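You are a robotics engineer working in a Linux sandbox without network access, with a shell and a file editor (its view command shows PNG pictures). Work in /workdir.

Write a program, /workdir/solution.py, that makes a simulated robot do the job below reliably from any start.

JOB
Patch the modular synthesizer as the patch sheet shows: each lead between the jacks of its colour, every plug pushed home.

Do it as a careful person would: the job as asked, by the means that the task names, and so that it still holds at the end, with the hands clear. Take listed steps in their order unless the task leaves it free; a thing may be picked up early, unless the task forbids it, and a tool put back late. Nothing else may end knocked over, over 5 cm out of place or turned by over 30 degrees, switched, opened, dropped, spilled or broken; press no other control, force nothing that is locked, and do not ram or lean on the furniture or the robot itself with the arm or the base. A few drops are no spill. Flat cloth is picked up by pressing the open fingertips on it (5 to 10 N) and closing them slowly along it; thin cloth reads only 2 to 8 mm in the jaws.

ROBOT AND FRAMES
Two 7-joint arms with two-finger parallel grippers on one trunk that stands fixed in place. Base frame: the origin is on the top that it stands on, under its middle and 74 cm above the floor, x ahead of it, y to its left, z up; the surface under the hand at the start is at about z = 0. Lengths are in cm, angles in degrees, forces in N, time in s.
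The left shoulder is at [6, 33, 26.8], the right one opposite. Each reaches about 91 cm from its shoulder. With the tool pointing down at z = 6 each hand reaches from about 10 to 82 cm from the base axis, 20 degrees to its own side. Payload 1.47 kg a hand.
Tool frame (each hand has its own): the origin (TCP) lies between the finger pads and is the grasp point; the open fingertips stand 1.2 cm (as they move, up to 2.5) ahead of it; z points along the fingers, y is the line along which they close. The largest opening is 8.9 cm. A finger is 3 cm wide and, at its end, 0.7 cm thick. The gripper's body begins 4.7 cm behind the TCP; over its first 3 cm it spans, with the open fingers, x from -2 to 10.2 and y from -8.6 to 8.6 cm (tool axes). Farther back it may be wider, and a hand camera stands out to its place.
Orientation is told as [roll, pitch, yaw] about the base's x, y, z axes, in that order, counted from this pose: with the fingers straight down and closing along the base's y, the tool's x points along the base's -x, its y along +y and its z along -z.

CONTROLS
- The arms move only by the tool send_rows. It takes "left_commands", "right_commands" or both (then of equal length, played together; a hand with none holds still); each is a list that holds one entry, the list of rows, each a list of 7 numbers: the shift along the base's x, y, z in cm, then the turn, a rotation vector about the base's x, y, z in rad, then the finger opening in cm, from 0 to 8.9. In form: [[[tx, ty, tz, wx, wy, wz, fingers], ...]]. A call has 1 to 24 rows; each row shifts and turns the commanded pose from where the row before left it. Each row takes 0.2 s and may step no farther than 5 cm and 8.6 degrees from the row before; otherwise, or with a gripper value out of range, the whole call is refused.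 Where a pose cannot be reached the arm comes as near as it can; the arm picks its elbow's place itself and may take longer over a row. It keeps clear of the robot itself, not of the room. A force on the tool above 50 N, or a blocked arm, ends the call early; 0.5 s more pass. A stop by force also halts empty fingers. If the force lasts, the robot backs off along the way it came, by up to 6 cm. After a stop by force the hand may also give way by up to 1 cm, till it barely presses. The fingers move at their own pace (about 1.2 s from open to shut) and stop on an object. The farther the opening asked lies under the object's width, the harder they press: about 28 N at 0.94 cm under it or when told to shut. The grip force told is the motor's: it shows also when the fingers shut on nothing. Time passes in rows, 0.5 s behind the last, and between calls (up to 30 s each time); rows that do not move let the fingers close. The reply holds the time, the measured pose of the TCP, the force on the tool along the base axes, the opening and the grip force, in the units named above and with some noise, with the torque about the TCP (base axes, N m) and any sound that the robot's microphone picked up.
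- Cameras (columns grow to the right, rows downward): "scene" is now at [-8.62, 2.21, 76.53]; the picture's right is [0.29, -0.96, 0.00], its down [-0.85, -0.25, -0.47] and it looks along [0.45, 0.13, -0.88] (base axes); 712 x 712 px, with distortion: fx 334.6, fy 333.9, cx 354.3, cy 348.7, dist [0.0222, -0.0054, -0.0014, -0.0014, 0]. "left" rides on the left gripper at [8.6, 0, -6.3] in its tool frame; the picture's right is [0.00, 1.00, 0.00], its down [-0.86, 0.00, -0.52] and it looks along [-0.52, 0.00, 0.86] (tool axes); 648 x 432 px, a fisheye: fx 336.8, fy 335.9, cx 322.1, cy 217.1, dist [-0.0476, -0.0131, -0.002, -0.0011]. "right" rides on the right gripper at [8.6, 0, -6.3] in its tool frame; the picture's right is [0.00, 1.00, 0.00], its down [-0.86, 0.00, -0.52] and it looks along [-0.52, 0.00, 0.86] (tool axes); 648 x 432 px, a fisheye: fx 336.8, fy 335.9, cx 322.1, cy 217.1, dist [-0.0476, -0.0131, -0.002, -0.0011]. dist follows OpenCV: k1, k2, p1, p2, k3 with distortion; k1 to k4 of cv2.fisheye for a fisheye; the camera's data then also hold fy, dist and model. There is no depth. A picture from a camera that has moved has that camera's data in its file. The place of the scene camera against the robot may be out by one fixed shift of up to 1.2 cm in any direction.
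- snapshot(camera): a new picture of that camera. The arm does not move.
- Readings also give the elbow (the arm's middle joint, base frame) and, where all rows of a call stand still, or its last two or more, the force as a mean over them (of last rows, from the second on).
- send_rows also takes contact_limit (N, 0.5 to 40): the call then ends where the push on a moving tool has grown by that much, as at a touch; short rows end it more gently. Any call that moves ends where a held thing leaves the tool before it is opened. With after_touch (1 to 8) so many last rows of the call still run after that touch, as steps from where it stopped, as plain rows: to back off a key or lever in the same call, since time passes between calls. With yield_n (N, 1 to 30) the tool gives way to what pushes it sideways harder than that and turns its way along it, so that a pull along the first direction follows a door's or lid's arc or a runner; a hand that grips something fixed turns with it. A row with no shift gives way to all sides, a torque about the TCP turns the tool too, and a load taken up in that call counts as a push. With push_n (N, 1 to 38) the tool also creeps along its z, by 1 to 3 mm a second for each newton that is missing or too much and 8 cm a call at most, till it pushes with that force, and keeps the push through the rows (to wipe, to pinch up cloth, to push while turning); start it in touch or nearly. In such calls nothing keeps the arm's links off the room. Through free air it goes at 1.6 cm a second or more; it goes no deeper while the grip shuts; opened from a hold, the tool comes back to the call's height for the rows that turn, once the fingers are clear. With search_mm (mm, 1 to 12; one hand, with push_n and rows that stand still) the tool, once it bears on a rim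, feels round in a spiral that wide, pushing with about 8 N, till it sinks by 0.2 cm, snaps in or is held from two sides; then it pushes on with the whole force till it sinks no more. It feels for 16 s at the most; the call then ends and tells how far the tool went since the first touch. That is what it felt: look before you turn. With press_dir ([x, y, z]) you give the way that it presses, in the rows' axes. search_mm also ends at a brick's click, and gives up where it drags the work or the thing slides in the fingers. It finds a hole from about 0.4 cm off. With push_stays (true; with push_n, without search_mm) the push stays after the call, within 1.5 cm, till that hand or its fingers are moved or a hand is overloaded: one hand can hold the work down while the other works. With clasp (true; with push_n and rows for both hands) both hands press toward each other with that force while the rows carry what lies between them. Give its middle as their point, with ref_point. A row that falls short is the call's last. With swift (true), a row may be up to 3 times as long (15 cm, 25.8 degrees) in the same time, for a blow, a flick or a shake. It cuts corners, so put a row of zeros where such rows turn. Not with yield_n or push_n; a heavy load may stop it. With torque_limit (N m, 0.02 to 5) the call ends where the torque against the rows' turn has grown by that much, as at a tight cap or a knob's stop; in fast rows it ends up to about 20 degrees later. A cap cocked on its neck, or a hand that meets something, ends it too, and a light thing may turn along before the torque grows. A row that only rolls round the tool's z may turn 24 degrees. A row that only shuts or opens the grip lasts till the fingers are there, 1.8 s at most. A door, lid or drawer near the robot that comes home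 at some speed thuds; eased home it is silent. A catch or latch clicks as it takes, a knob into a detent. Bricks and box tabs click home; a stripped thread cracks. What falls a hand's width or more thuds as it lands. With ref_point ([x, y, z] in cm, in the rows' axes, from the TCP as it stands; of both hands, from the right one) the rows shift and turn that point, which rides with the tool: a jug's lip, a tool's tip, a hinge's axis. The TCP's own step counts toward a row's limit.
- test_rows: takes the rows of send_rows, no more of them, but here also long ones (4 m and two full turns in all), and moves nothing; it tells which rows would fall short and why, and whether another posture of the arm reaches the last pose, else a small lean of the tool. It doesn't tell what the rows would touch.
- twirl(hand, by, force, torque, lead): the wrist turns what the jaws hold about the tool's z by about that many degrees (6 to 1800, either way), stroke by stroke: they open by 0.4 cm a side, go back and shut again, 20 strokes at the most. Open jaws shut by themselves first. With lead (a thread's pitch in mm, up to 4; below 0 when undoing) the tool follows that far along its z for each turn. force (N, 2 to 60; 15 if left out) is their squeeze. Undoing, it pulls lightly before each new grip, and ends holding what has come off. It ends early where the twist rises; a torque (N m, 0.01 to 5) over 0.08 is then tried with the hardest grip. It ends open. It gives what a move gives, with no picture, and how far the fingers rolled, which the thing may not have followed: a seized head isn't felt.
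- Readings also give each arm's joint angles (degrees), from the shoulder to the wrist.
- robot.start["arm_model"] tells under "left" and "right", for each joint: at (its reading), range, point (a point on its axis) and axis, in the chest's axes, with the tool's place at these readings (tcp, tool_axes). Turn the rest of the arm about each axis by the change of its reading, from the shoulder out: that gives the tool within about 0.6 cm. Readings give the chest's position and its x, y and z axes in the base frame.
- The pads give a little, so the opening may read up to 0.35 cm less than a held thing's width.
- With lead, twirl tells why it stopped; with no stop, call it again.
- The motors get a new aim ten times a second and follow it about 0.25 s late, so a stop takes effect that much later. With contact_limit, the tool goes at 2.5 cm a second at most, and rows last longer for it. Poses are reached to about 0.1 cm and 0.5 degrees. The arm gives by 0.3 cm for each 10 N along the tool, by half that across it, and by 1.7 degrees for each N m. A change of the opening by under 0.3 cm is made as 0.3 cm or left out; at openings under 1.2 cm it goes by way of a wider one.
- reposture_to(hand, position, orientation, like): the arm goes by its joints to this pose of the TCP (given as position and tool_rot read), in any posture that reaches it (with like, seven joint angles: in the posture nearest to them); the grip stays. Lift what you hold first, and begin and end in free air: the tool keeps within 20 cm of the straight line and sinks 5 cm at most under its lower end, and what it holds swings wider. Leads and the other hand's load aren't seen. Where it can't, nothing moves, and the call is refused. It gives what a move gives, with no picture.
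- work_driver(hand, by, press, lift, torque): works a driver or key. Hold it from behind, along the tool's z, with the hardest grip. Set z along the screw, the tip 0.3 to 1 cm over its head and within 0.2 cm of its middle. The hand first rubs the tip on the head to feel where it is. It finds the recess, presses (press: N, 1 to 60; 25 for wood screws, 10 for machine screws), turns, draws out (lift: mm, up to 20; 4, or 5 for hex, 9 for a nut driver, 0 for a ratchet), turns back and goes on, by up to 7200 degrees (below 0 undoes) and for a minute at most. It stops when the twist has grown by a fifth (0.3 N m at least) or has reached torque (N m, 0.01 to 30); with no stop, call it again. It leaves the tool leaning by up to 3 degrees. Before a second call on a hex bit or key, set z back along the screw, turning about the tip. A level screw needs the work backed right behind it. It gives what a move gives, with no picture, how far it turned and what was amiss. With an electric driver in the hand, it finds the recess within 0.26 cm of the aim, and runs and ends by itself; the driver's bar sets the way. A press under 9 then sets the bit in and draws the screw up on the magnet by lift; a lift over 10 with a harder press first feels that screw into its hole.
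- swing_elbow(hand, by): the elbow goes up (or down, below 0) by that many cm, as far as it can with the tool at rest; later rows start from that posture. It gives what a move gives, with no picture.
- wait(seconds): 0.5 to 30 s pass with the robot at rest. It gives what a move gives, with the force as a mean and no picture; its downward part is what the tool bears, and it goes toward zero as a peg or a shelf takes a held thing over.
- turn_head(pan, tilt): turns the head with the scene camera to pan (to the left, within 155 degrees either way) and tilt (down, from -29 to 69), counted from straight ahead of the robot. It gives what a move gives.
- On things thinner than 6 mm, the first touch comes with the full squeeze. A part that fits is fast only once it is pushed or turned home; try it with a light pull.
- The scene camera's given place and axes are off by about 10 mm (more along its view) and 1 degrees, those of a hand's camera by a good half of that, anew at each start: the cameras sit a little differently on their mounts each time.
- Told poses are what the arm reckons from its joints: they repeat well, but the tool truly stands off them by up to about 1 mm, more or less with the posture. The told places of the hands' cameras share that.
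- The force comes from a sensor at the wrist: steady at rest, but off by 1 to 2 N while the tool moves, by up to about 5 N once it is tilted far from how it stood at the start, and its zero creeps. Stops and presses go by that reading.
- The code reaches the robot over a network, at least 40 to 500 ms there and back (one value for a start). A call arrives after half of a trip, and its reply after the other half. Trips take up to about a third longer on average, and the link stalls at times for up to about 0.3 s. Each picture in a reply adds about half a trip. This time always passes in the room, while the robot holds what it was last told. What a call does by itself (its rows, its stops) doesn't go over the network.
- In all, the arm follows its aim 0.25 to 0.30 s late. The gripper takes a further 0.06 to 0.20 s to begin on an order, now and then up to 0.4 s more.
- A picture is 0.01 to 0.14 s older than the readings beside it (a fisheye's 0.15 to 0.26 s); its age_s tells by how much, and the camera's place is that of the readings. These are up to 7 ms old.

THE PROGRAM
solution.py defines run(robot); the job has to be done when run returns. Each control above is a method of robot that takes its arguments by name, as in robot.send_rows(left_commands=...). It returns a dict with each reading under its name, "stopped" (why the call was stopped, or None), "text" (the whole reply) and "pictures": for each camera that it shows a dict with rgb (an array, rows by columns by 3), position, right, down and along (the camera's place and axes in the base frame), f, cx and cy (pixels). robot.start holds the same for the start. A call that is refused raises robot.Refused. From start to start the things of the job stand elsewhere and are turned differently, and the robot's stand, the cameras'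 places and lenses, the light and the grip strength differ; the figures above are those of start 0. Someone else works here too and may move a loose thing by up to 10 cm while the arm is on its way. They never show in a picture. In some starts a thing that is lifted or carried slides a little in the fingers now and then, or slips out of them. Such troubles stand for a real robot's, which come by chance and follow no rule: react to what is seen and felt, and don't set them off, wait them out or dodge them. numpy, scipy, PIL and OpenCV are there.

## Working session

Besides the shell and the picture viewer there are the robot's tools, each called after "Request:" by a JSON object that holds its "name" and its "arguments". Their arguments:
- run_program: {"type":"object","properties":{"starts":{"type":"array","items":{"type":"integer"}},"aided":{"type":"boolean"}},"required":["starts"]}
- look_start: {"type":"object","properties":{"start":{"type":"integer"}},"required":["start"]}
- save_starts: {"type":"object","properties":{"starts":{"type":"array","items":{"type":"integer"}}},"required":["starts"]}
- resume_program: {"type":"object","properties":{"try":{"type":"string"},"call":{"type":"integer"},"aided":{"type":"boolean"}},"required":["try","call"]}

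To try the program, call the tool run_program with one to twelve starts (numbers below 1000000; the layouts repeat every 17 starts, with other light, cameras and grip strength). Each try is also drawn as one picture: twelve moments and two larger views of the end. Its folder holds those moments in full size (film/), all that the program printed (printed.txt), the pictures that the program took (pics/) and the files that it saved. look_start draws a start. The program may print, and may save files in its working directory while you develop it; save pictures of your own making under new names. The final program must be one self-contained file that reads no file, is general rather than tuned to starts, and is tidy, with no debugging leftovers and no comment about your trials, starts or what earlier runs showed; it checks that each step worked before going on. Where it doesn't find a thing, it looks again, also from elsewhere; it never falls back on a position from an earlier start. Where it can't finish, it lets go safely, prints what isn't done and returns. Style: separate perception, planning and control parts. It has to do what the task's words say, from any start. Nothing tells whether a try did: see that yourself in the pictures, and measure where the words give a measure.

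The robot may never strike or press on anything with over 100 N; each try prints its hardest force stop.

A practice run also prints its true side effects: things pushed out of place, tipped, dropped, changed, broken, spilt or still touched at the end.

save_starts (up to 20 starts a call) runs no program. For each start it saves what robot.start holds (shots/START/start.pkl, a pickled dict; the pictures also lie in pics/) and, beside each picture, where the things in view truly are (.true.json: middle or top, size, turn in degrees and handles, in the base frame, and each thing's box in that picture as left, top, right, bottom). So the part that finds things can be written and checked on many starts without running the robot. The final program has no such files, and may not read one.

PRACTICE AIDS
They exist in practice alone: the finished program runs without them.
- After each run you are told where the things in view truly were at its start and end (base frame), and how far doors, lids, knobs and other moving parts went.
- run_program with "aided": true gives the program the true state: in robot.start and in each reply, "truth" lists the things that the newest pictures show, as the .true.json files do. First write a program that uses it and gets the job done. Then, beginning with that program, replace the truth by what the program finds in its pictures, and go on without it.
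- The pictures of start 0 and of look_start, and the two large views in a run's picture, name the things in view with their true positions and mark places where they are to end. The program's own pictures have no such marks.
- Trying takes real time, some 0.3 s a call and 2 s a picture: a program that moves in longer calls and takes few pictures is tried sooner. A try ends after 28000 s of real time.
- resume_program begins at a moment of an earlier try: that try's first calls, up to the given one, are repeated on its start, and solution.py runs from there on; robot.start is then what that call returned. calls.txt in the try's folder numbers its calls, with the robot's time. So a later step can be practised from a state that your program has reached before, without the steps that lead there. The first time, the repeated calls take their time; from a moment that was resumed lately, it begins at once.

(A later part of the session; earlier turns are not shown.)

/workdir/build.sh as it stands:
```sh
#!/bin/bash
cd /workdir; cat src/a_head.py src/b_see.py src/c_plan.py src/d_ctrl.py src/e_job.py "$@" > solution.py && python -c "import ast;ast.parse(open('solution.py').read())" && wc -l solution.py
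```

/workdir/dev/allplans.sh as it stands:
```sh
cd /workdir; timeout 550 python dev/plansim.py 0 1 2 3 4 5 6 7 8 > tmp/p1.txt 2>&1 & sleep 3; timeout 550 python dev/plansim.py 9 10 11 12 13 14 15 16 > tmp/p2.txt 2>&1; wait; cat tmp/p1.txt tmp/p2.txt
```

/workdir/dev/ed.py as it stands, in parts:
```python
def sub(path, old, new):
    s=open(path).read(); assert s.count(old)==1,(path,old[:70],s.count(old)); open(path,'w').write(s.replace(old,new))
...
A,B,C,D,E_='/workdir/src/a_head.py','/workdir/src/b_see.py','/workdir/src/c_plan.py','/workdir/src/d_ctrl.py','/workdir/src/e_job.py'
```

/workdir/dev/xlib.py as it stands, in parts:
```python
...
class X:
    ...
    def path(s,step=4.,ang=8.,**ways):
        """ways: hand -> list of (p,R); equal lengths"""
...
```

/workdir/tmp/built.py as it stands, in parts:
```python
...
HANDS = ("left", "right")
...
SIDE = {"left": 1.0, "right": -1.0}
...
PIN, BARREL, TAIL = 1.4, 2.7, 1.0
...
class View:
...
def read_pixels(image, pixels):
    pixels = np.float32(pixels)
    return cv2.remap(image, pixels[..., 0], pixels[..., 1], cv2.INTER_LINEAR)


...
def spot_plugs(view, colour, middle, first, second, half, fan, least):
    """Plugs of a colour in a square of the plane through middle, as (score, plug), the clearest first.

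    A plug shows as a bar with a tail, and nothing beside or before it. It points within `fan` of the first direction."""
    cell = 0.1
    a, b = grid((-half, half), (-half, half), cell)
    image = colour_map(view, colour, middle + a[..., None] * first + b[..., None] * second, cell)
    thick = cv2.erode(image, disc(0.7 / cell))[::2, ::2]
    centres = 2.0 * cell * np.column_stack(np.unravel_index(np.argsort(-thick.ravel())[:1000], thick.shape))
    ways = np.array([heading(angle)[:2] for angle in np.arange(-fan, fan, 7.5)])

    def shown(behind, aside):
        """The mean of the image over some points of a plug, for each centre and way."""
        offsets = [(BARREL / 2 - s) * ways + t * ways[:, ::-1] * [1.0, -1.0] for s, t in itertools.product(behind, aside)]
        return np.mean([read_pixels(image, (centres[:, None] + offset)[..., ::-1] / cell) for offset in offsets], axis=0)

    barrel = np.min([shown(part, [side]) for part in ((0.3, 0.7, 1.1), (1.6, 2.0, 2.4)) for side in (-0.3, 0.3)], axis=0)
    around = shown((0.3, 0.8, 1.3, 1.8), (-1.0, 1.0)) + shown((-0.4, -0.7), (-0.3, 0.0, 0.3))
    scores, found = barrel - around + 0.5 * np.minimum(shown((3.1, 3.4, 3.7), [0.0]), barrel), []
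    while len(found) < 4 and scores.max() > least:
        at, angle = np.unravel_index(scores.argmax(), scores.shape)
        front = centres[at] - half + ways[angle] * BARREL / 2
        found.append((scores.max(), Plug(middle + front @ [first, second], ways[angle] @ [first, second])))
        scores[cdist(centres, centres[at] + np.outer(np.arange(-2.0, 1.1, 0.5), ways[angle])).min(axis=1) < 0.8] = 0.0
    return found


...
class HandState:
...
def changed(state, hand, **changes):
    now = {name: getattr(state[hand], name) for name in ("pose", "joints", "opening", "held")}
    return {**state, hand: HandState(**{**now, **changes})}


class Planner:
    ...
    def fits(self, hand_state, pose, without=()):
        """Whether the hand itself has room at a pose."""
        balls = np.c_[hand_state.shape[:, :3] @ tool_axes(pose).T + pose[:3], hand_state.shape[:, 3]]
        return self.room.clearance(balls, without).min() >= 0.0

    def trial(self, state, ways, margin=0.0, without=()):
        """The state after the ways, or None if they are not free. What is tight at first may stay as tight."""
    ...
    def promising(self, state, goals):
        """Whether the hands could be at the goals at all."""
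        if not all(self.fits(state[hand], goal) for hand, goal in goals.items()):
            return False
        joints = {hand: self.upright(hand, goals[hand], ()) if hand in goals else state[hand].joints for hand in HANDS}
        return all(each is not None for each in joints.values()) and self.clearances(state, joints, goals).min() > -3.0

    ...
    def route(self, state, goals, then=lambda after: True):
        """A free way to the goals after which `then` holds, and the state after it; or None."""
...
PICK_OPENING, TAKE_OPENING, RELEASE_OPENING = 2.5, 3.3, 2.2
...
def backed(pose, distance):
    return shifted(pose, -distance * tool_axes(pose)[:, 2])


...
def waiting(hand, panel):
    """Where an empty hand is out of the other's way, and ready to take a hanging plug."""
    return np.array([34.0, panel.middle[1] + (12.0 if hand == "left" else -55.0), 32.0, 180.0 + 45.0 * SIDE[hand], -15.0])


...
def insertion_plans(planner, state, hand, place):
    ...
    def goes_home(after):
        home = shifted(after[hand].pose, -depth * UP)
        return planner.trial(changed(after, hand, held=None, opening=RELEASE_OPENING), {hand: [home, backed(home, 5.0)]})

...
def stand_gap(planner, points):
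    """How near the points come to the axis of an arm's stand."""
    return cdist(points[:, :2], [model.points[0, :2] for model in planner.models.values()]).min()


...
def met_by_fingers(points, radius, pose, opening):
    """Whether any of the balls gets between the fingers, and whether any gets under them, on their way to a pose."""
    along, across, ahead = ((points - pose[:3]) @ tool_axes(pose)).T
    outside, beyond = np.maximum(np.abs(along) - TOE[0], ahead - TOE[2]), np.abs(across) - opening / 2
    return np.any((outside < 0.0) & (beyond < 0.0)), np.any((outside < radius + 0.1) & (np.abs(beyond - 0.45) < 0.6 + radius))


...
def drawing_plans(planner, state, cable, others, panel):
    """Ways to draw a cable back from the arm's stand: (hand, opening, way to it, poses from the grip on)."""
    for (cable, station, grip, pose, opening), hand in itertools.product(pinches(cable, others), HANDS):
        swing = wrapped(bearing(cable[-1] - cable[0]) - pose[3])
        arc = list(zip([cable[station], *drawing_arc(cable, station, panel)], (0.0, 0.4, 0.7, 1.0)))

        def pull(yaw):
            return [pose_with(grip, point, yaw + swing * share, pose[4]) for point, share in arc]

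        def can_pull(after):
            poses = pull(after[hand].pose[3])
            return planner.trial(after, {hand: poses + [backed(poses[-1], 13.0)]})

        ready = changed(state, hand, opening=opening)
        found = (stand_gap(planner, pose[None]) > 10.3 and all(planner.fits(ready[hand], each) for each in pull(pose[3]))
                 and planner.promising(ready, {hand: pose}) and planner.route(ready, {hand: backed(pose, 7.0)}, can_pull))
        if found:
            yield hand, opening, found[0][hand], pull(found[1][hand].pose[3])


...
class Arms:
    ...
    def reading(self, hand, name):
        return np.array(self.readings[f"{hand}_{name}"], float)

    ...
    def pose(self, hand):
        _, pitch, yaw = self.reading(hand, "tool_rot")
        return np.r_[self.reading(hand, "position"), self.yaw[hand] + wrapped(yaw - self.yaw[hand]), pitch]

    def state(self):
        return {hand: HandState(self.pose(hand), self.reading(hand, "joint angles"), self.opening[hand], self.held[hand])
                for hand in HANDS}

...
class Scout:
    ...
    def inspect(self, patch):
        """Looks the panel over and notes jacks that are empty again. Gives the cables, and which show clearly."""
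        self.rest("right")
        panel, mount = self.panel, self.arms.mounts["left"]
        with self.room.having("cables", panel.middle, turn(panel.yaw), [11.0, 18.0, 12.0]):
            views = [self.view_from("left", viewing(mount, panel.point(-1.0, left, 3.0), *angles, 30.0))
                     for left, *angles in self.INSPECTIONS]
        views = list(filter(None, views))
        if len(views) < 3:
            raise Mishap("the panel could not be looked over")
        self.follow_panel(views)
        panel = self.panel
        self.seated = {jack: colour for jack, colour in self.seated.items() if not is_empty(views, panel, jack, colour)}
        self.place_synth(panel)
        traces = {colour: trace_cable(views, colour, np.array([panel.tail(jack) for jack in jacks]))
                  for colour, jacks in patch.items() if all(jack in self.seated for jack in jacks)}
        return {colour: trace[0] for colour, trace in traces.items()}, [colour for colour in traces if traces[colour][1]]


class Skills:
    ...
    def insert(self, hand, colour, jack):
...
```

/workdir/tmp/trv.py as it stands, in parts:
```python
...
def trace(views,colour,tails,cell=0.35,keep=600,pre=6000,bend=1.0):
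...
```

```bash
cd /workdir && ./build.sh && OMP_NUM_THREADS=1 bash dev/allplans.sh | tail -40
```

```text
1968 solution.py
0 [23.6 21.5] ok 10 t 450 swings 2 cpu 9.3
1 [18.4 32.8] ok 10 t 452 swings 0 cpu 8.5
2 [17.5 31.6] ok 10 t 455 swings 0 cpu 7.8
3 [28.  26.5] ok 10 t 450 swings 0 cpu 7.0
4 [20.4 22. ] ok 10 t 452 swings 2 cpu 10.7
5 [20.5 27.6] ok 10 t 451 swings 0 cpu 8.1
6 [19.6 31.6] ok 10 t 452 swings 0 cpu 7.3
7 [24.  27.8] ok 10 t 445 swings 0 cpu 4.8
8 [23.8 28. ] ok 10 t 448 swings 0 cpu 4.7
9 [30.7 26.6] ok 10 t 449 swings 1 cpu 8.6
10 [31.  31.4] ok 10 t 449 swings 0 cpu 5.4
11 [22.6 31.8] ok 10 t 452 swings 0 cpu 8.4
12 [23.6 22.9] ok 10 t 448 swings 2 cpu 8.7
13 [20.7 27.7] ok 10 t 448 swings 1 cpu 8.0
14 [25.5 31.7] ok 10 t 454 swings 1 cpu 6.1
15 [25.  27.6] ok 10 t 444 swings 0 cpu 6.5
16 [24.7 26.9] ok 10 t 445 swings 0 cpu 5.6
```

```bash
cd /workdir && awk 'length>120{print FILENAME": "FNR": "length}' src/*.py; python -m pyflakes solution.py 2>&1 | head; python - <<'E'
import ast,re,collections
s=open('/workdir/solution.py').read()
t=ast.parse(s)
names=set()
for n in ast.walk(t):
    if isinstance(n,(ast.FunctionDef,ast.ClassDef)): names.add(n.name)
    if isinstance(n,ast.Name) and isinstance(n.ctx,ast.Store) and n.id.isupper(): names.add(n.id)
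for k in sorted(names):
    c=len(re.findall(r'\b'+k+r'\b',s))
    if c<2: print('unused',k)
E
cat dev/ed.py
```

```text
src/b_see.py: 299: 121
src/b_see.py: 309: 122
src/b_see.py: 310: 121
src/b_see.py: 312: 121
src/c_plan.py: 359: 122
src/c_plan.py: 490: 121
src/c_plan.py: 539: 126
src/c_plan.py: 576: 121
src/c_plan.py: 577: 122
src/d_ctrl.py: 30: 121
src/e_job.py: 160: 121
python3.13: No module named pyflakes
unused run
def sub(path, old, new):
    s=open(path).read(); assert s.count(old)==1,(path,old[:70],s.count(old)); open(path,'w').write(s.replace(old,new))
def between(path, start, end, new):
    s=open(path).read(); assert s.count(start)==1,(path,start,s.count(start)); i=s.index(start); j=s.index(end,i+1) if end else len(s); open(path,'w').write(s[:i]+new+s[j:])
A,B,C,D,E_='/workdir/src/a_head.py','/workdir/src/b_see.py','/workdir/src/c_plan.py','/workdir/src/d_ctrl.py','/workdir/src/e_job.py'
```

```bash
cd /workdir && cp -r src tmp/src_041b && cat > tmp/e42.py <<'E'
import sys; sys.path.insert(0,'dev')
from ed import *
sub(B,'''    A plug shows as a bar with a tail, and nothing beside or before it. It points within `fan` of the first direction."""''',
'''    A plug shows as a bar with a tail and nothing beside or before it. It points within `fan` of `first`."""''')
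sub(B,'''        offsets = [(BARREL / 2 - s) * ways + t * ways[:, ::-1] * [1.0, -1.0] for s, t in itertools.product(behind, aside)]
        return np.mean([read_pixels(image, (centres[:, None] + offset)[..., ::-1] / cell) for offset in offsets], axis=0)

    barrel = np.min([shown(part, [side]) for part in ((0.3, 0.7, 1.1), (1.6, 2.0, 2.4)) for side in (-0.3, 0.3)], axis=0)
''','''        points = [centres[:, None] + (BARREL / 2 - s) * ways + t * ways[:, ::-1] * [1.0, -1.0]
                  for s, t in itertools.product(behind, aside)]
        return np.mean([read_pixels(image, some[..., ::-1] / cell) for some in points], axis=0)

    halves = ((0.3, 0.7, 1.1), (1.6, 2.0, 2.4))
    barrel = np.min([shown(part, [side]) for part in halves for side in (-0.3, 0.3)], axis=0)
''')
sub(C,'''    return np.array([34.0, panel.middle[1] + (12.0 if hand == "left" else -55.0), 32.0, 180.0 + 45.0 * SIDE[hand], -15.0])''',
'''    left = 12.0 if hand == "left" else -55.0
    return np.array([34.0, panel.middle[1] + left, 32.0, 180.0 + 45.0 * SIDE[hand], -15.0])''')
sub(C,'''        return planner.trial(changed(after, hand, held=None, opening=RELEASE_OPENING), {hand: [home, backed(home, 5.0)]})''',
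'''        opened = changed(after, hand, held=None, opening=RELEASE_OPENING)
        return planner.trial(opened, {hand: [home, backed(home, 5.0)]})''')
sub(C,'''    return np.any((outside < 0.0) & (beyond < 0.0)), np.any((outside < radius + 0.1) & (np.abs(beyond - 0.45) < 0.6 + radius))''',
'''    return (np.any((outside < 0.0) & (beyond < 0.0)),
            np.any((outside < radius + 0.1) & (np.abs(beyond - 0.45) < 0.6 + radius)))''')
sub(C,'''        found = (stand_gap(planner, pose[None]) > 10.3 and all(planner.fits(ready[hand], each) for each in pull(pose[3]))
                 and planner.promising(ready, {hand: pose}) and planner.route(ready, {hand: backed(pose, 7.0)}, can_pull))
''','''        found = (stand_gap(planner, pose[None]) > 10.3
                 and all(planner.fits(ready[hand], each) for each in pull(pose[3]))
                 and planner.promising(ready, {hand: pose})
                 and planner.route(ready, {hand: backed(pose, 7.0)}, can_pull))
''')
sub(D,'''        return {hand: HandState(self.pose(hand), self.reading(hand, "joint angles"), self.opening[hand], self.held[hand])
                for hand in HANDS}''','''        return {hand: HandState(self.pose(hand), self.reading(hand, "joint angles"), self.opening[hand],
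                                self.held[hand]) for hand in HANDS}''')
sub(E_,'''        return {colour: trace[0] for colour, trace in traces.items()}, [colour for colour in traces if traces[colour][1]]''',
'''        return ({colour: cable for colour, (cable, _) in traces.items()},
                [colour for colour, (_, is_clear) in traces.items() if is_clear])''')
E
python tmp/e42.py && ./build.sh dev/hook.py && awk 'length>120{print FILENAME": "FNR": "length}' src/*.py
```

```text
2033 solution.py
```

Request:
{"name": "run_program", "arguments": {"starts": [159,160,161,162,163,164,165,166,167,168,169,171]}}

```text
start 159: the program ran to its end; ended at 669 s after 361 calls; force stops 0; side effects: none; picture: runs/042_start159/film.png
truly, at the start (base frame, cm): red patch lead middle [27.0, 65.7, 0.8]; red plug middle [17.2, 67.4, 1.1], turned -88.0 degrees; red plug middle [17.3, 63.4, 1.1], turned -88.0 degrees; yellow patch lead middle [27.3, 57.8, 0.8]; yellow plug middle [17.5, 59.4, 1.1], turned -88.0 degrees; yellow plug middle [17.6, 55.4, 1.1], turned -88.0 degrees; green patch lead middle [25.4, 6.5, 0.8]; green plug middle [15.7, 8.5, 1.1], turned -90.0 degrees; green plug middle [15.7, 4.5, 1.1], turned -90.0 degrees; blue patch lead middle [25.4, -1.5, 0.8]; blue plug middle [15.6, 0.5, 1.1], turned -90.0 degrees; blue plug middle [15.6, -3.5, 1.1], turned -90.0 degrees; purple patch lead middle [25.4, -9.5, 0.8]; purple plug middle [15.6, -7.5, 1.1], turned -90.0 degrees; purple plug middle [15.6, -11.5, 1.1], turned -90.0 degrees; patch sheet middle [53.1, 26.2, 13.3], turned -92.0 degrees
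truly, at the end (base frame, cm): red patch lead middle [22.2, 39.2, 13.2]; red plug middle [16.9, 33.3, 6.4], turned -32.0 degrees; red plug middle [20.7, 44.5, 6.5], turned 108.0 degrees; yellow patch lead middle [16.7, 36.2, 8.1]; yellow plug middle [16.7, 44.4, 6.4], turned 105.0 degrees; yellow plug middle [21.1, 27.8, 6.4], turned -96.0 degrees; green patch lead middle [23.1, 26.1, 13.2]; green plug middle [20.9, 33.4, 6.5], turned -100.0 degrees; green plug middle [21.2, 22.3, 6.5], turned 76.0 degrees; blue patch lead middle [15.4, 21.3, 7.2]; blue plug middle [21.3, 16.8, 6.4], turned 77.0 degrees; blue plug middle [17.1, 27.8, 6.5], turned -174.0 degrees; purple patch lead middle [13.8, 19.2, 6.5]; purple plug middle [17.3, 16.7, 6.4], turned 77.0 degrees; purple plug middle [17.2, 22.2, 6.5], turned -175.0 degrees; teal t-shirt middle [27.3, 83.2, 4.8], its own corners (two of the hem, then the upper outer ends) [[28.1, 73.8, 0.7], [25.4, 84.2, 0.6], [40.2, 75.1, 1.6], [21.3, 76.3, 0.5]], the middle of its top edge [30.5, 94.2, 0.9], 12% lying open
cpu 100.6 t 669.4

start 160: the program ran to its end; ended at 579 s after 329 calls; force stops 0; side effects: none; picture: runs/042_start160/film.png
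truly, at the start (base frame, cm): red patch lead middle [29.5, 60.7, 0.8]; red plug middle [19.7, 62.5, 1.1], turned -89.0 degrees; red plug middle [19.8, 58.5, 1.1], turned -89.0 degrees; yellow patch lead middle [29.7, 52.7, 0.8]; yellow plug middle [19.9, 54.5, 1.1], turned -89.0 degrees; yellow plug middle [20.0, 50.5, 1.1], turned -89.0 degrees; green patch lead middle [30.4, 1.5, 0.8]; green plug middle [20.6, 3.5, 1.1], turned -90.0 degrees; green plug middle [20.6, -0.5, 1.1], turned -90.0 degrees; blue patch lead middle [30.4, -6.5, 0.8]; blue plug middle [20.6, -4.5, 1.1], turned -90.0 degrees; blue plug middle [20.6, -8.5, 1.1], turned -90.0 degrees; purple patch lead middle [30.4, -14.5, 0.8]; purple plug middle [20.6, -12.5, 1.1], turned -90.0 degrees; purple plug middle [20.6, -16.5, 1.1], turned -90.0 degrees; teal t-shirt middle [32.2, 78.2, 4.8], its own corners (two of the hem, then the upper outer ends) [[33.1, 68.8, 0.7], [30.3, 79.2, 0.6], [45.2, 70.1, 1.6], [26.3, 71.3, 0.5]], the middle of its top edge [35.5, 89.2, 0.9], 12% lying open
truly, at the end (base frame, cm): red patch lead middle [24.5, 37.6, 12.5]; red plug middle [20.8, 29.8, 6.4], turned -30.0 degrees; red plug middle [24.5, 41.0, 6.5], turned 105.0 degrees; yellow patch lead middle [19.0, 31.8, 9.4]; yellow plug middle [20.5, 40.9, 6.5], turned 106.0 degrees; yellow plug middle [25.0, 24.3, 6.4], turned -96.0 degrees; green patch lead middle [19.9, 24.8, 9.1]; green plug middle [24.8, 29.9, 6.4], turned -107.0 degrees; green plug middle [25.1, 18.8, 6.4], turned 77.0 degrees; blue patch lead middle [19.4, 17.8, 7.1]; blue plug middle [25.3, 13.2, 6.5], turned 75.0 degrees; blue plug middle [21.0, 24.2, 6.4], turned -174.0 degrees; purple patch lead middle [17.9, 15.6, 6.4]; purple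 plug middle [21.3, 13.1, 6.4], turned 75.0 degrees; purple plug middle [21.1, 18.7, 6.4], turned -174.0 degrees; teal t-shirt middle [32.2, 78.2, 4.8], its own corners (two of the hem, then the upper outer ends) [[33.1, 68.8, 0.7], [30.3, 79.2, 0.6], [45.2, 70.1, 1.6], [26.3, 71.3, 0.5]], the middle of its top edge [35.5, 89.2, 0.9], 12% lying open
cpu 78.9 t 578.9

start 161: the program ran to its end; ended at 601 s after 314 calls; force stops 0; side effects: none; picture: runs/042_start161/film.png
truly, at the start (base frame, cm): red patch lead middle [30.4, 60.5, 0.8]; red plug middle [20.6, 62.5, 1.1], turned -90.0 degrees; red plug middle [20.6, 58.5, 1.1], turned -90.0 degrees; yellow patch lead middle [30.4, 52.5, 0.8]; yellow plug middle [20.6, 54.5, 1.1], turned -90.0 degrees; yellow plug middle [20.6, 50.5, 1.1], turned -90.0 degrees; green patch lead middle [30.4, 1.5, 0.8]; green plug middle [20.6, 3.5, 1.1], turned -90.0 degrees; green plug middle [20.6, -0.5, 1.1], turned -90.0 degrees; blue patch lead middle [30.4, -6.5, 0.8]; blue plug middle [20.6, -4.5, 1.1], turned -90.0 degrees; blue plug middle [20.6, -8.5, 1.1], turned -90.0 degrees; purple patch lead middle [30.4, -14.5, 0.8]; purple plug middle [20.6, -12.5, 1.1], turned -90.0 degrees; purple plug middle [20.6, -16.5, 1.1], turned -90.0 degrees; modular synthesizer middle [27.7, 26.6, 3.3], turned -88.0 degrees
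truly, at the end (base frame, cm): red patch lead middle [20.1, 35.8, 8.5]; red plug middle [22.8, 29.2, 6.4], turned -27.0 degrees; red plug middle [26.4, 40.4, 6.5], turned 114.0 degrees; yellow patch lead middle [21.1, 31.1, 8.2]; yellow plug middle [22.3, 40.3, 6.4], turned 106.0 degrees; yellow plug middle [27.0, 23.8, 6.4], turned -96.0 degrees; green patch lead middle [22.5, 25.0, 10.5]; green plug middle [26.8, 29.3, 6.4], turned -99.0 degrees; green plug middle [27.3, 18.2, 6.4], turned 81.0 degrees; blue patch lead middle [21.5, 17.2, 7.2]; blue plug middle [27.5, 12.7, 6.5], turned 76.0 degrees; blue plug middle [23.0, 23.6, 6.5], turned -174.0 degrees; purple patch lead middle [20.0, 15.0, 6.4]; purple plug middle [23.5, 12.5, 6.4], turned 85.0 degrees; purple plug middle [23.3, 18.1, 6.5], turned -175.0 degrees; teal t-shirt middle [32.2, 78.2, 4.8], its own corners (two of the hem, then the upper outer ends) [[33.1, 68.8, 0.7], [30.3, 79.2, 0.6], [45.2, 70.1, 1.6], [26.3, 71.3, 0.5]], the middle of its top edge [35.5, 89.2, 0.9], 12% lying open
cpu 56.8 t 601.2

start 162: the program ran to its end; ended at 639 s after 311 calls; force stops 0; side effects: none; picture: runs/042_start162/film.png
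truly, at the start (base frame, cm): red patch lead middle [35.4, 60.4, 0.8]; red plug middle [25.7, 62.5, 1.1], turned -90.0 degrees; red plug middle [25.7, 58.5, 1.1], turned -90.0 degrees; yellow patch lead middle [35.4, 52.5, 0.8]; yellow plug middle [25.7, 54.5, 1.1], turned -90.0 degrees; yellow plug middle [25.7, 50.5, 1.1], turned -90.0 degrees; green patch lead middle [35.5, -0.9, 0.8]; green plug middle [26.1, 2.4, 1.1], turned -98.0 degrees; green plug middle [25.5, -1.5, 1.1], turned -98.0 degrees; blue patch lead middle [34.3, -8.8, 0.8]; blue plug middle [25.0, -5.5, 1.1], turned -98.0 degrees; blue plug middle [24.4, -9.5, 1.1], turned -98.0 degrees; purple patch lead middle [33.2, -16.7, 0.8]; purple plug middle [23.9, -13.4, 1.1], turned -98.0 degrees; purple plug middle [23.3, -17.4, 1.1], turned -98.0 degrees; wide lead tray middle [32.0, -8.5, 0.5], turned -98.0 degrees
truly, at the end (base frame, cm): red patch lead middle [25.9, 36.6, 8.8]; red plug middle [27.8, 29.6, 6.4], turned -25.0 degrees; red plug middle [33.1, 40.2, 6.4], turned 106.0 degrees; yellow patch lead middle [26.1, 31.6, 8.6]; yellow plug middle [29.1, 40.7, 6.5], turned 105.0 degrees; yellow plug middle [31.2, 23.7, 6.4], turned -96.0 degrees; green patch lead middle [26.3, 24.6, 9.0]; green plug middle [31.8, 29.2, 6.4], turned -106.0 degrees; green plug middle [30.6, 18.1, 6.5], turned 76.0 degrees; blue patch lead middle [24.8, 17.8, 7.2]; blue plug middle [30.0, 12.6, 6.5], turned 75.0 degrees; blue plug middle [27.2, 24.1, 6.4], turned -174.0 degrees; purple patch lead middle [22.9, 15.8, 6.4]; purple plug middle [26.0, 13.1, 6.4], turned 77.0 degrees; purple plug middle [26.6, 18.6, 6.5], turned -175.0 degrees; teal t-shirt middle [37.3, 78.2, 4.8], its own corners (two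 of the hem, then the upper outer ends) [[38.1, 68.8, 0.7], [35.4, 79.2, 0.6], [50.2, 70.1, 1.6], [31.3, 71.3, 0.5]], the middle of its top edge [40.5, 89.2, 0.9], 12% lying open
cpu 56.6 t 639.0

start 163: the program ran to its end; ended at 587 s after 308 calls; force stops 0; side effects: none; picture: runs/042_start163/film.png
truly, at the start (base frame, cm): red patch lead middle [35.4, 65.5, 0.8]; red plug middle [25.6, 67.5, 1.1], turned -90.0 degrees; red plug middle [25.6, 63.5, 1.1], turned -90.0 degrees; yellow patch lead middle [35.4, 57.5, 0.8]; yellow plug middle [25.6, 59.5, 1.1], turned -90.0 degrees; yellow plug middle [25.6, 55.5, 1.1], turned -90.0 degrees; green patch lead middle [35.4, 6.5, 0.8]; green plug middle [25.6, 8.5, 1.1], turned -90.0 degrees; green plug middle [25.6, 4.5, 1.1], turned -90.0 degrees; blue patch lead middle [35.4, -1.5, 0.8]; blue plug middle [25.6, 0.5, 1.1], turned -90.0 degrees; blue plug middle [25.6, -3.5, 1.1], turned -90.0 degrees; purple patch lead middle [35.4, -9.5, 0.8]; purple plug middle [25.6, -7.5, 1.1], turned -90.0 degrees; purple plug middle [25.6, -11.5, 1.1], turned -90.0 degrees; wide lead tray middle [33.0, -1.5, 0.5], turned -90.0 degrees
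truly, at the end (base frame, cm): red patch lead middle [23.8, 40.3, 8.8]; red plug middle [26.4, 33.4, 6.4], turned -40.0 degrees; red plug middle [30.2, 44.6, 6.4], turned 106.0 degrees; yellow patch lead middle [24.6, 35.2, 8.3]; yellow plug middle [26.2, 44.5, 6.4], turned 106.0 degrees; yellow plug middle [30.6, 27.9, 6.4], turned -96.0 degrees; green patch lead middle [25.5, 28.5, 9.1]; green plug middle [30.4, 33.5, 6.4], turned -109.0 degrees; green plug middle [30.7, 22.4, 6.5], turned 76.0 degrees; blue patch lead middle [24.9, 21.5, 7.2]; blue plug middle [30.8, 16.8, 6.5], turned 75.0 degrees; blue plug middle [26.6, 27.8, 6.5], turned -175.0 degrees; purple patch lead middle [23.4, 19.2, 6.4]; purple plug middle [26.8, 16.7, 6.4], turned 77.0 degrees; purple plug middle [26.7, 22.3, 6.5], turned -175.0 degrees; orange polishing cloth middle [36.1, -28.4, 1.7], its own corners [[29.7, -22.3, 0.1], [27.1, -29.9, 0.6], [44.2, -30.6, 0.1], [40.6, -19.4, 0.1]], 26% lying open
cpu 61.0 t 586.7

start 164: the program ran to its end; ended at 582 s after 315 calls; force stops 0; side effects: none; picture: runs/042_start164/film.png
truly, at the start (base frame, cm): red patch lead middle [30.7, 65.6, 0.8]; red plug middle [20.9, 67.3, 1.1], turned -88.0 degrees; red plug middle [21.0, 63.3, 1.1], turned -88.0 degrees; yellow patch lead middle [30.9, 57.7, 0.8]; yellow plug middle [21.2, 59.3, 1.1], turned -88.0 degrees; yellow plug middle [21.3, 55.3, 1.1], turned -88.0 degrees; green patch lead middle [29.9, 5.4, 0.8]; green plug middle [20.2, 7.8, 1.1], turned -92.0 degrees; green plug middle [20.0, 3.8, 1.1], turned -92.0 degrees; blue patch lead middle [29.5, -2.6, 0.8]; blue plug middle [19.9, -0.2, 1.1], turned -92.0 degrees; blue plug middle [19.8, -4.2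, 1.1], turned -92.0 degrees; purple patch lead middle [29.3, -10.5, 0.8]; purple plug middle [19.6, -8.2, 1.1], turned -92.0 degrees; purple plug middle [19.5, -12.2, 1.1], turned -92.0 degrees; patch sheet middle [54.9, 24.0, 13.3], turned -89.0 degrees
truly, at the end (base frame, cm): red patch lead middle [20.9, 42.0, 8.6]; red plug middle [22.7, 35.2, 6.4], turned -28.0 degrees; red plug middle [28.0, 45.7, 6.4], turned 105.0 degrees; yellow patch lead middle [21.1, 37.1, 8.3]; yellow plug middle [24.0, 46.2, 6.5], turned 105.0 degrees; yellow plug middle [26.0, 29.2, 6.4], turned -96.0 degrees; green patch lead middle [21.1, 30.1, 8.8]; green plug middle [26.6, 34.7, 6.5], turned -99.0 degrees; green plug middle [25.3, 23.7, 6.4], turned 77.0 degrees; blue patch lead middle [19.5, 23.3, 7.2]; blue plug middle [24.7, 18.1, 6.4], turned 78.0 degrees; blue plug middle [22.0, 29.6, 6.4], turned -175.0 degrees; purple patch lead middle [17.6, 21.3, 6.4]; purple plug middle [20.7, 18.6, 6.4], turned 77.0 degrees; purple plug middle [21.4, 24.1, 6.4], turned -175.0 degrees; teal t-shirt middle [32.3, 83.2, 4.8], its own corners (two of the hem, then the upper outer ends) [[33.1, 73.8, 0.7], [30.4, 84.2, 0.6], [45.2, 75.1, 1.6], [26.3, 76.3, 0.5]], the middle of its top edge [35.5, 94.2, 0.9], 12% lying open
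cpu 60.3 t 581.9

start 165: the program ran to its end; ended at 537 s after 318 calls; force stops 0; side effects: none; picture: runs/042_start165/film.png
truly, at the start (base frame, cm): red patch lead middle [30.4, 55.5, 0.8]; red plug middle [20.6, 57.5, 1.1], turned -90.0 degrees; red plug middle [20.6, 53.5, 1.1], turned -90.0 degrees; yellow patch lead middle [30.4, 47.5, 0.8]; yellow plug middle [20.6, 49.5, 1.1], turned -90.0 degrees; yellow plug middle [20.6, 45.5, 1.1], turned -90.0 degrees; green patch lead middle [31.0, -5.0, 0.8]; green plug middle [21.4, -2.2, 1.1], turned -95.0 degrees; green plug middle [21.1, -6.2, 1.1], turned -95.0 degrees; blue patch lead middle [30.2, -13.0, 0.8]; blue plug middle [20.7, -10.2, 1.1], turned -95.0 degrees; blue plug middle [20.4, -14.1, 1.1], turned -95.0 degrees; purple patch lead middle [29.6, -20.9, 0.8]; purple plug middle [20.1, -18.1, 1.1], turned -95.0 degrees; purple plug middle [19.7, -22.1, 1.1], turned -95.0 degrees; teal t-shirt middle [32.2, 73.2, 4.8], its own corners (two of the hem, then the upper outer ends) [[33.1, 63.8, 0.7], [30.3, 74.2, 0.6], [45.2, 65.1, 1.6], [26.3, 66.3, 0.5]], the middle of its top edge [35.5, 84.2, 0.9], 12% lying open
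truly, at the end (base frame, cm): red patch lead middle [19.6, 32.8, 8.8]; red plug middle [22.1, 25.9, 6.4], turned -28.0 degrees; red plug middle [26.2, 36.9, 6.4], turned 107.0 degrees; yellow patch lead middle [20.2, 27.7, 8.6]; yellow plug middle [22.2, 37.0, 6.4], turned 106.0 degrees; yellow plug middle [26.0, 20.3, 6.4], turned -80.0 degrees; green patch lead middle [21.0, 20.9, 9.1]; green plug middle [26.1, 25.8, 6.5], turned -107.0 degrees; green plug middle [26.0, 14.7, 6.4], turned 75.0 degrees; blue patch lead middle [20.2, 14.0, 7.1]; blue plug middle [25.9, 9.2, 6.4], turned 76.0 degrees; blue plug middle [22.0, 20.3, 6.5], turned -174.0 degrees; purple patch lead middle [18.6, 11.8, 6.4]; purple plug middle [21.9, 9.2, 6.5], turned 76.0 degrees; purple plug middle [22.0, 14.8, 6.4], turned -174.0 degrees; teal t-shirt middle [32.2, 73.2, 4.8], its own corners (two of the hem, then the upper outer ends) [[33.1, 63.8, 0.7], [30.3, 74.2, 0.6], [45.2, 65.1, 1.6], [26.3, 66.3, 0.5]], the middle of its top edge [35.5, 84.2, 0.9], 12% lying open
cpu 64.8 t 537.1

start 166: the program ran to its end; ended at 880 s after 446 calls; force stops 0; side effects: none; picture: runs/042_start166/film.png
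truly, at the start (base frame, cm): red patch lead middle [25.4, 60.5, 0.8]; red plug middle [15.7, 62.5, 1.1], turned -90.0 degrees; red plug middle [15.7, 58.5, 1.1], turned -90.0 degrees; yellow patch lead middle [25.4, 52.5, 0.8]; yellow plug middle [15.7, 54.5, 1.1], turned -90.0 degrees; yellow plug middle [15.7, 50.5, 1.1], turned -90.0 degrees; green patch lead middle [25.4, 1.5, 0.8]; green plug middle [15.7, 3.5, 1.1], turned -90.0 degrees; green plug middle [15.6, -0.5, 1.1], turned -90.0 degrees; blue patch lead middle [25.4, -6.5, 0.8]; blue plug middle [15.6, -4.5, 1.1], turned -90.0 degrees; blue plug middle [15.6, -8.5, 1.1], turned -90.0 degrees; purple patch lead middle [25.4, -14.5, 0.8]; purple plug middle [15.6, -12.5, 1.1], turned -90.0 degrees; purple plug middle [15.6, -16.5, 1.1], turned -90.0 degrees; teal t-shirt middle [27.3, 78.2, 4.8], its own corners (two of the hem, then the upper outer ends) [[28.1, 68.8, 0.7], [25.4, 79.2, 0.6], [40.2, 70.1, 1.6], [21.3, 71.3, 0.5]], the middle of its top edge [30.5, 89.2, 0.9], 12% lying open
truly, at the end (base frame, cm): red patch lead middle [16.8, 40.3, 9.3]; red plug middle [17.5, 30.3, 6.4], turned -25.0 degrees; red plug middle [21.2, 41.5, 6.4], turned 106.0 degrees; yellow patch lead middle [17.8, 33.6, 8.8]; yellow plug middle [17.2, 41.4, 6.5], turned 109.0 degrees; yellow plug middle [21.7, 24.8, 6.4], turned -95.0 degrees; green patch lead middle [21.4, 25.2, 9.5]; green plug middle [21.5, 30.4, 6.4], turned -106.0 degrees; green plug middle [21.8, 19.3, 6.4], turned 77.0 degrees; blue patch lead middle [16.0, 18.2, 7.1]; blue plug middle [22.0, 13.7, 6.4], turned 78.0 degrees; blue plug middle [17.7, 24.7, 6.4], turned -173.0 degrees; purple patch lead middle [14.5, 16.1, 6.5]; purple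 plug middle [18.0, 13.6, 6.5], turned 78.0 degrees; purple plug middle [17.8, 19.2, 6.4], turned -176.0 degrees; teal t-shirt middle [27.3, 78.2, 4.8], its own corners (two of the hem, then the upper outer ends) [[28.1, 68.8, 0.7], [25.4, 79.2, 0.6], [40.2, 70.1, 1.6], [21.3, 71.3, 0.5]], the middle of its top edge [30.5, 89.2, 0.9], 12% lying open
Mishap: the left hand did not get the yellow cable by itself
Mishap: the left hand did not get the yellow cable by itself
Mishap: stopped in row 6 (left hand): the force on the tool changed by as much as was asked; the commanded pose now lies on the row's line, as far along as the tool got
Mishap: stopped in row 5 (left hand): the force on the tool changed by as much as was asked; the commanded pose now lies on the row's line, as far along as the tool got
cpu 184.3 t 879.9

start 167: the program ran to its end; ended at 636 s after 326 calls; force stops 0; side effects: none; picture: runs/042_start167/film.png
truly, at the start (base frame, cm): red patch lead middle [30.4, 65.4, 0.8]; red plug middle [20.7, 67.5, 1.1], turned -90.0 degrees; red plug middle [20.7, 63.5, 1.1], turned -90.0 degrees; yellow patch lead middle [30.4, 57.5, 0.8]; yellow plug middle [20.7, 59.5, 1.1], turned -90.0 degrees; yellow plug middle [20.7, 55.5, 1.1], turned -90.0 degrees; green patch lead middle [30.4, 6.5, 0.8]; green plug middle [20.7, 8.5, 1.1], turned -90.0 degrees; green plug middle [20.7, 4.5, 1.1], turned -90.0 degrees; blue patch lead middle [30.4, -1.5, 0.8]; blue plug middle [20.6, 0.5, 1.1], turned -90.0 degrees; blue plug middle [20.6, -3.5, 1.1], turned -90.0 degrees; purple patch lead middle [30.4, -9.5, 0.8]; purple plug middle [20.6, -7.5, 1.1], turned -90.0 degrees; purple plug middle [20.6, -11.5, 1.1], turned -90.0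 degrees; teal t-shirt middle [32.3, 83.2, 4.8], its own corners (two of the hem, then the upper outer ends) [[33.1, 73.8, 0.7], [30.4, 84.2, 0.6], [45.2, 75.1, 1.6], [26.3, 76.3, 0.5]], the middle of its top edge [35.5, 94.2, 0.9], 12% lying open
truly, at the end (base frame, cm): red patch lead middle [20.6, 40.9, 8.5]; red plug middle [22.8, 34.0, 6.4], turned -20.0 degrees; red plug middle [27.3, 44.9, 6.4], turned 104.0 degrees; yellow patch lead middle [21.2, 36.0, 8.1]; yellow plug middle [23.3, 45.1, 6.4], turned 100.0 degrees; yellow plug middle [26.6, 28.3, 6.4], turned -96.0 degrees; green patch lead middle [21.6, 29.0, 8.9]; green plug middle [26.8, 33.8, 6.4], turned -107.0 degrees; green plug middle [26.4, 22.7, 6.4], turned 76.0 degrees; blue patch lead middle [20.6, 22.0, 7.2]; blue plug middle [26.2, 17.2, 6.4], turned 81.0 degrees; blue plug middle [22.6, 28.4, 6.4], turned -174.0 degrees; purple patch lead middle [18.9, 20.0, 6.5]; purple plug middle [22.2, 17.4, 6.5], turned 76.0 degrees; purple plug middle [22.4, 22.9, 6.5], turned -175.0 degrees; teal t-shirt middle [32.3, 83.2, 4.8], its own corners (two of the hem, then the upper outer ends) [[33.1, 73.8, 0.7], [30.4, 84.2, 0.6], [45.2, 75.1, 1.6], [26.3, 76.3, 0.5]], the middle of its top edge [35.5, 94.2, 0.9], 12% lying open
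cpu 55.9 t 636.0

start 168: the program ran to its end; ended at 571 s after 317 calls; force stops 0; side effects: none; picture: runs/042_start168/film.png
truly, at the start (base frame, cm): red patch lead middle [30.4, 60.4, 0.8]; red plug middle [20.7, 62.5, 1.1], turned -90.0 degrees; red plug middle [20.7, 58.5, 1.1], turned -90.0 degrees; yellow patch lead middle [30.4, 52.5, 0.8]; yellow plug middle [20.7, 54.5, 1.1], turned -90.0 degrees; yellow plug middle [20.7, 50.5, 1.1], turned -90.0 degrees; green patch lead middle [30.7, -1.1, 0.8]; green plug middle [21.3, 2.4, 1.1], turned -99.0 degrees; green plug middle [20.7, -1.5, 1.1], turned -99.0 degrees; blue patch lead middle [29.4, -9.0, 0.8]; blue plug middle [20.1, -5.5, 1.1], turned -99.0 degrees; blue plug middle [19.5, -9.4, 1.1], turned -99.0 degrees; purple patch lead middle [28.1, -16.9, 0.8]; purple plug middle [18.8, -13.4, 1.1], turned -99.0 degrees; purple plug middle [18.2, -17.3, 1.1], turned -99.0 degrees; wide lead tray middle [27.0, -8.6, 0.5], turned -99.0 degrees
truly, at the end (base frame, cm): red patch lead middle [20.5, 36.2, 8.3]; red plug middle [22.7, 29.5, 6.4], turned -30.0 degrees; red plug middle [27.0, 40.5, 6.5], turned 107.0 degrees; yellow patch lead middle [21.1, 31.5, 8.1]; yellow plug middle [23.1, 40.6, 6.4], turned 105.0 degrees; yellow plug middle [26.5, 23.9, 6.4], turned -96.0 degrees; green patch lead middle [21.5, 24.5, 9.0]; green plug middle [26.6, 29.4, 6.5], turned -106.0 degrees; green plug middle [26.3, 18.3, 6.4], turned 77.0 degrees; blue patch lead middle [20.5, 17.5, 7.2]; blue plug middle [26.1, 12.8, 6.4], turned 83.0 degrees; blue plug middle [22.5, 24.0, 6.4], turned -174.0 degrees; purple patch lead middle [18.8, 15.4, 6.5]; purple plug middle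 [22.1, 12.9, 6.5], turned 91.0 degrees; purple plug middle [22.3, 18.4, 6.4], turned -174.0 degrees; teal t-shirt middle [32.3, 78.2, 4.8], its own corners (two of the hem, then the upper outer ends) [[33.1, 68.8, 0.7], [30.4, 79.2, 0.6], [45.2, 70.1, 1.6], [26.3, 71.3, 0.5]], the middle of its top edge [35.5, 89.2, 0.9], 12% lying open
cpu 62.7 t 570.6

start 169: the program ran to its end; ended at 619 s after 308 calls; force stops 0; side effects: none; picture: runs/042_start169/film.png
truly, at the start (base frame, cm): red patch lead middle [30.4, 60.5, 0.8]; red plug middle [20.6, 62.5, 1.1], turned -90.0 degrees; red plug middle [20.6, 58.5, 1.1], turned -90.0 degrees; yellow patch lead middle [30.4, 52.5, 0.8]; yellow plug middle [20.6, 54.5, 1.1], turned -90.0 degrees; yellow plug middle [20.6, 50.5, 1.1], turned -90.0 degrees; green patch lead middle [31.7, -1.2, 0.8]; green plug middle [22.5, 2.6, 1.1], turned -100.0 degrees; green plug middle [21.8, -1.4, 1.1], turned -100.0 degrees; blue patch lead middle [30.3, -9.0, 0.8]; blue plug middle [21.1, -5.3, 1.1], turned -100.0 degrees; blue plug middle [20.4, -9.3, 1.1], turned -100.0 degrees; purple patch lead middle [28.9, -16.9, 0.8]; purple plug middle [19.6, -13.2, 1.1], turned -100.0 degrees; purple plug middle [18.9, -17.1, 1.1], turned -100.0 degrees; patch sheet middle [54.8, 24.4, 13.3], turned -91.0 degrees
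truly, at the end (base frame, cm): red patch lead middle [21.2, 37.1, 8.8]; red plug middle [23.2, 30.2, 6.4], turned -29.0 degrees; red plug middle [28.3, 40.8, 6.5], turned 106.0 degrees; yellow patch lead middle [21.5, 32.1, 8.4]; yellow plug middle [24.3, 41.2, 6.4], turned 105.0 degrees; yellow plug middle [26.6, 24.2, 6.4], turned -95.0 degrees; green patch lead middle [21.7, 25.1, 8.9]; green plug middle [27.1, 29.8, 6.5], turned -106.0 degrees; green plug middle [26.0, 18.7, 6.4], turned 75.0 degrees; blue patch lead middle [20.2, 18.3, 7.1]; blue plug middle [25.5, 13.2, 6.4], turned 75.0 degrees; blue plug middle [22.6, 24.6, 6.4], turned -177.0 degrees; purple patch lead middle [18.4, 16.3, 6.4]; purple plug middle [21.5, 13.6, 6.5], turned 76.0 degrees; purple plug middle [22.1, 19.1, 6.4], turned -175.0 degrees; teal t-shirt middle [32.2, 78.2, 4.8], its own corners (two of the hem, then the upper outer ends) [[33.1, 68.8, 0.7], [30.3, 79.2, 0.6], [45.2, 70.1, 1.6], [26.3, 71.3, 0.5]], the middle of its top edge [35.5, 89.2, 0.9], 12% lying open
cpu 56.4 t 619.2

start 171: the program ran to its end; ended at 687 s after 376 calls; force stops 0; side effects: none; picture: runs/042_start171/film.png
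truly, at the start (base frame, cm): red patch lead middle [26.5, 65.7, 0.8]; red plug middle [16.7, 67.4, 1.1], turned -88.0 degrees; red plug middle [16.8, 63.4, 1.1], turned -88.0 degrees; yellow patch lead middle [26.8, 57.8, 0.8]; yellow plug middle [17.0, 59.4, 1.1], turned -88.0 degrees; yellow plug middle [17.1, 55.4, 1.1], turned -88.0 degrees; green patch lead middle [24.5, 6.0, 0.8]; green plug middle [14.6, 7.5, 1.1], turned -87.0 degrees; green plug middle [14.8, 3.5, 1.1], turned -87.0 degrees; blue patch lead middle [24.8, -1.9, 0.8]; blue plug middle [15.0, -0.5, 1.1], turned -87.0 degrees; blue plug middle [15.3, -4.5, 1.1], turned -87.0 degrees; purple patch lead middle [25.3, -9.9, 0.8]; purple plug middle [15.5, -8.5, 1.1], turned -87.0 degrees; purple plug middle [15.7, -12.4, 1.1], turned -87.0 degrees; teal t-shirt middle [27.3, 83.2, 4.8], its own corners (two of the hem, then the upper outer ends) [[28.1, 73.8, 0.7], [25.4, 84.2, 0.6], [40.2, 75.1, 1.6], [21.3, 76.3, 0.5]], the middle of its top edge [30.5, 94.2, 0.9], 12% lying open
truly, at the end (base frame, cm): red patch lead middle [16.1, 43.5, 8.2]; red plug middle [17.5, 35.7, 6.4], turned -31.0 degrees; red plug middle [22.1, 46.5, 6.4], turned 104.0 degrees; yellow patch lead middle [16.9, 39.4, 9.7]; yellow plug middle [18.1, 46.8, 6.5], turned 109.0 degrees; yellow plug middle [21.2, 29.9, 6.4], turned -96.0 degrees; green patch lead middle [22.5, 27.6, 12.7]; green plug middle [21.5, 35.5, 6.4], turned -112.0 degrees; green plug middle [20.9, 24.4, 6.4], turned 83.0 degrees; blue patch lead middle [14.9, 23.7, 7.3]; blue plug middle [20.6, 18.8, 6.5], turned 78.0 degrees; blue plug middle [17.2, 30.1, 6.4], turned -173.0 degrees; purple patch lead middle [13.3, 21.2, 6.6]; purple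 plug middle [16.6, 19.0, 6.5], turned 78.0 degrees; purple plug middle [16.9, 24.6, 6.4], turned -175.0 degrees; teal t-shirt middle [27.3, 83.2, 4.8], its own corners (two of the hem, then the upper outer ends) [[28.1, 73.8, 0.7], [25.4, 84.2, 0.6], [40.2, 75.1, 1.6], [21.3, 76.3, 0.5]], the middle of its top edge [30.5, 94.2, 0.9], 12% lying open
Mishap: the left hand did not get the yellow cable by itself
Mishap: stopped in row 9 (left hand): the force on the tool changed by as much as was asked; the commanded pose now lies on the row's line, as far along as the tool got
cpu 120.0 t 686.6
```

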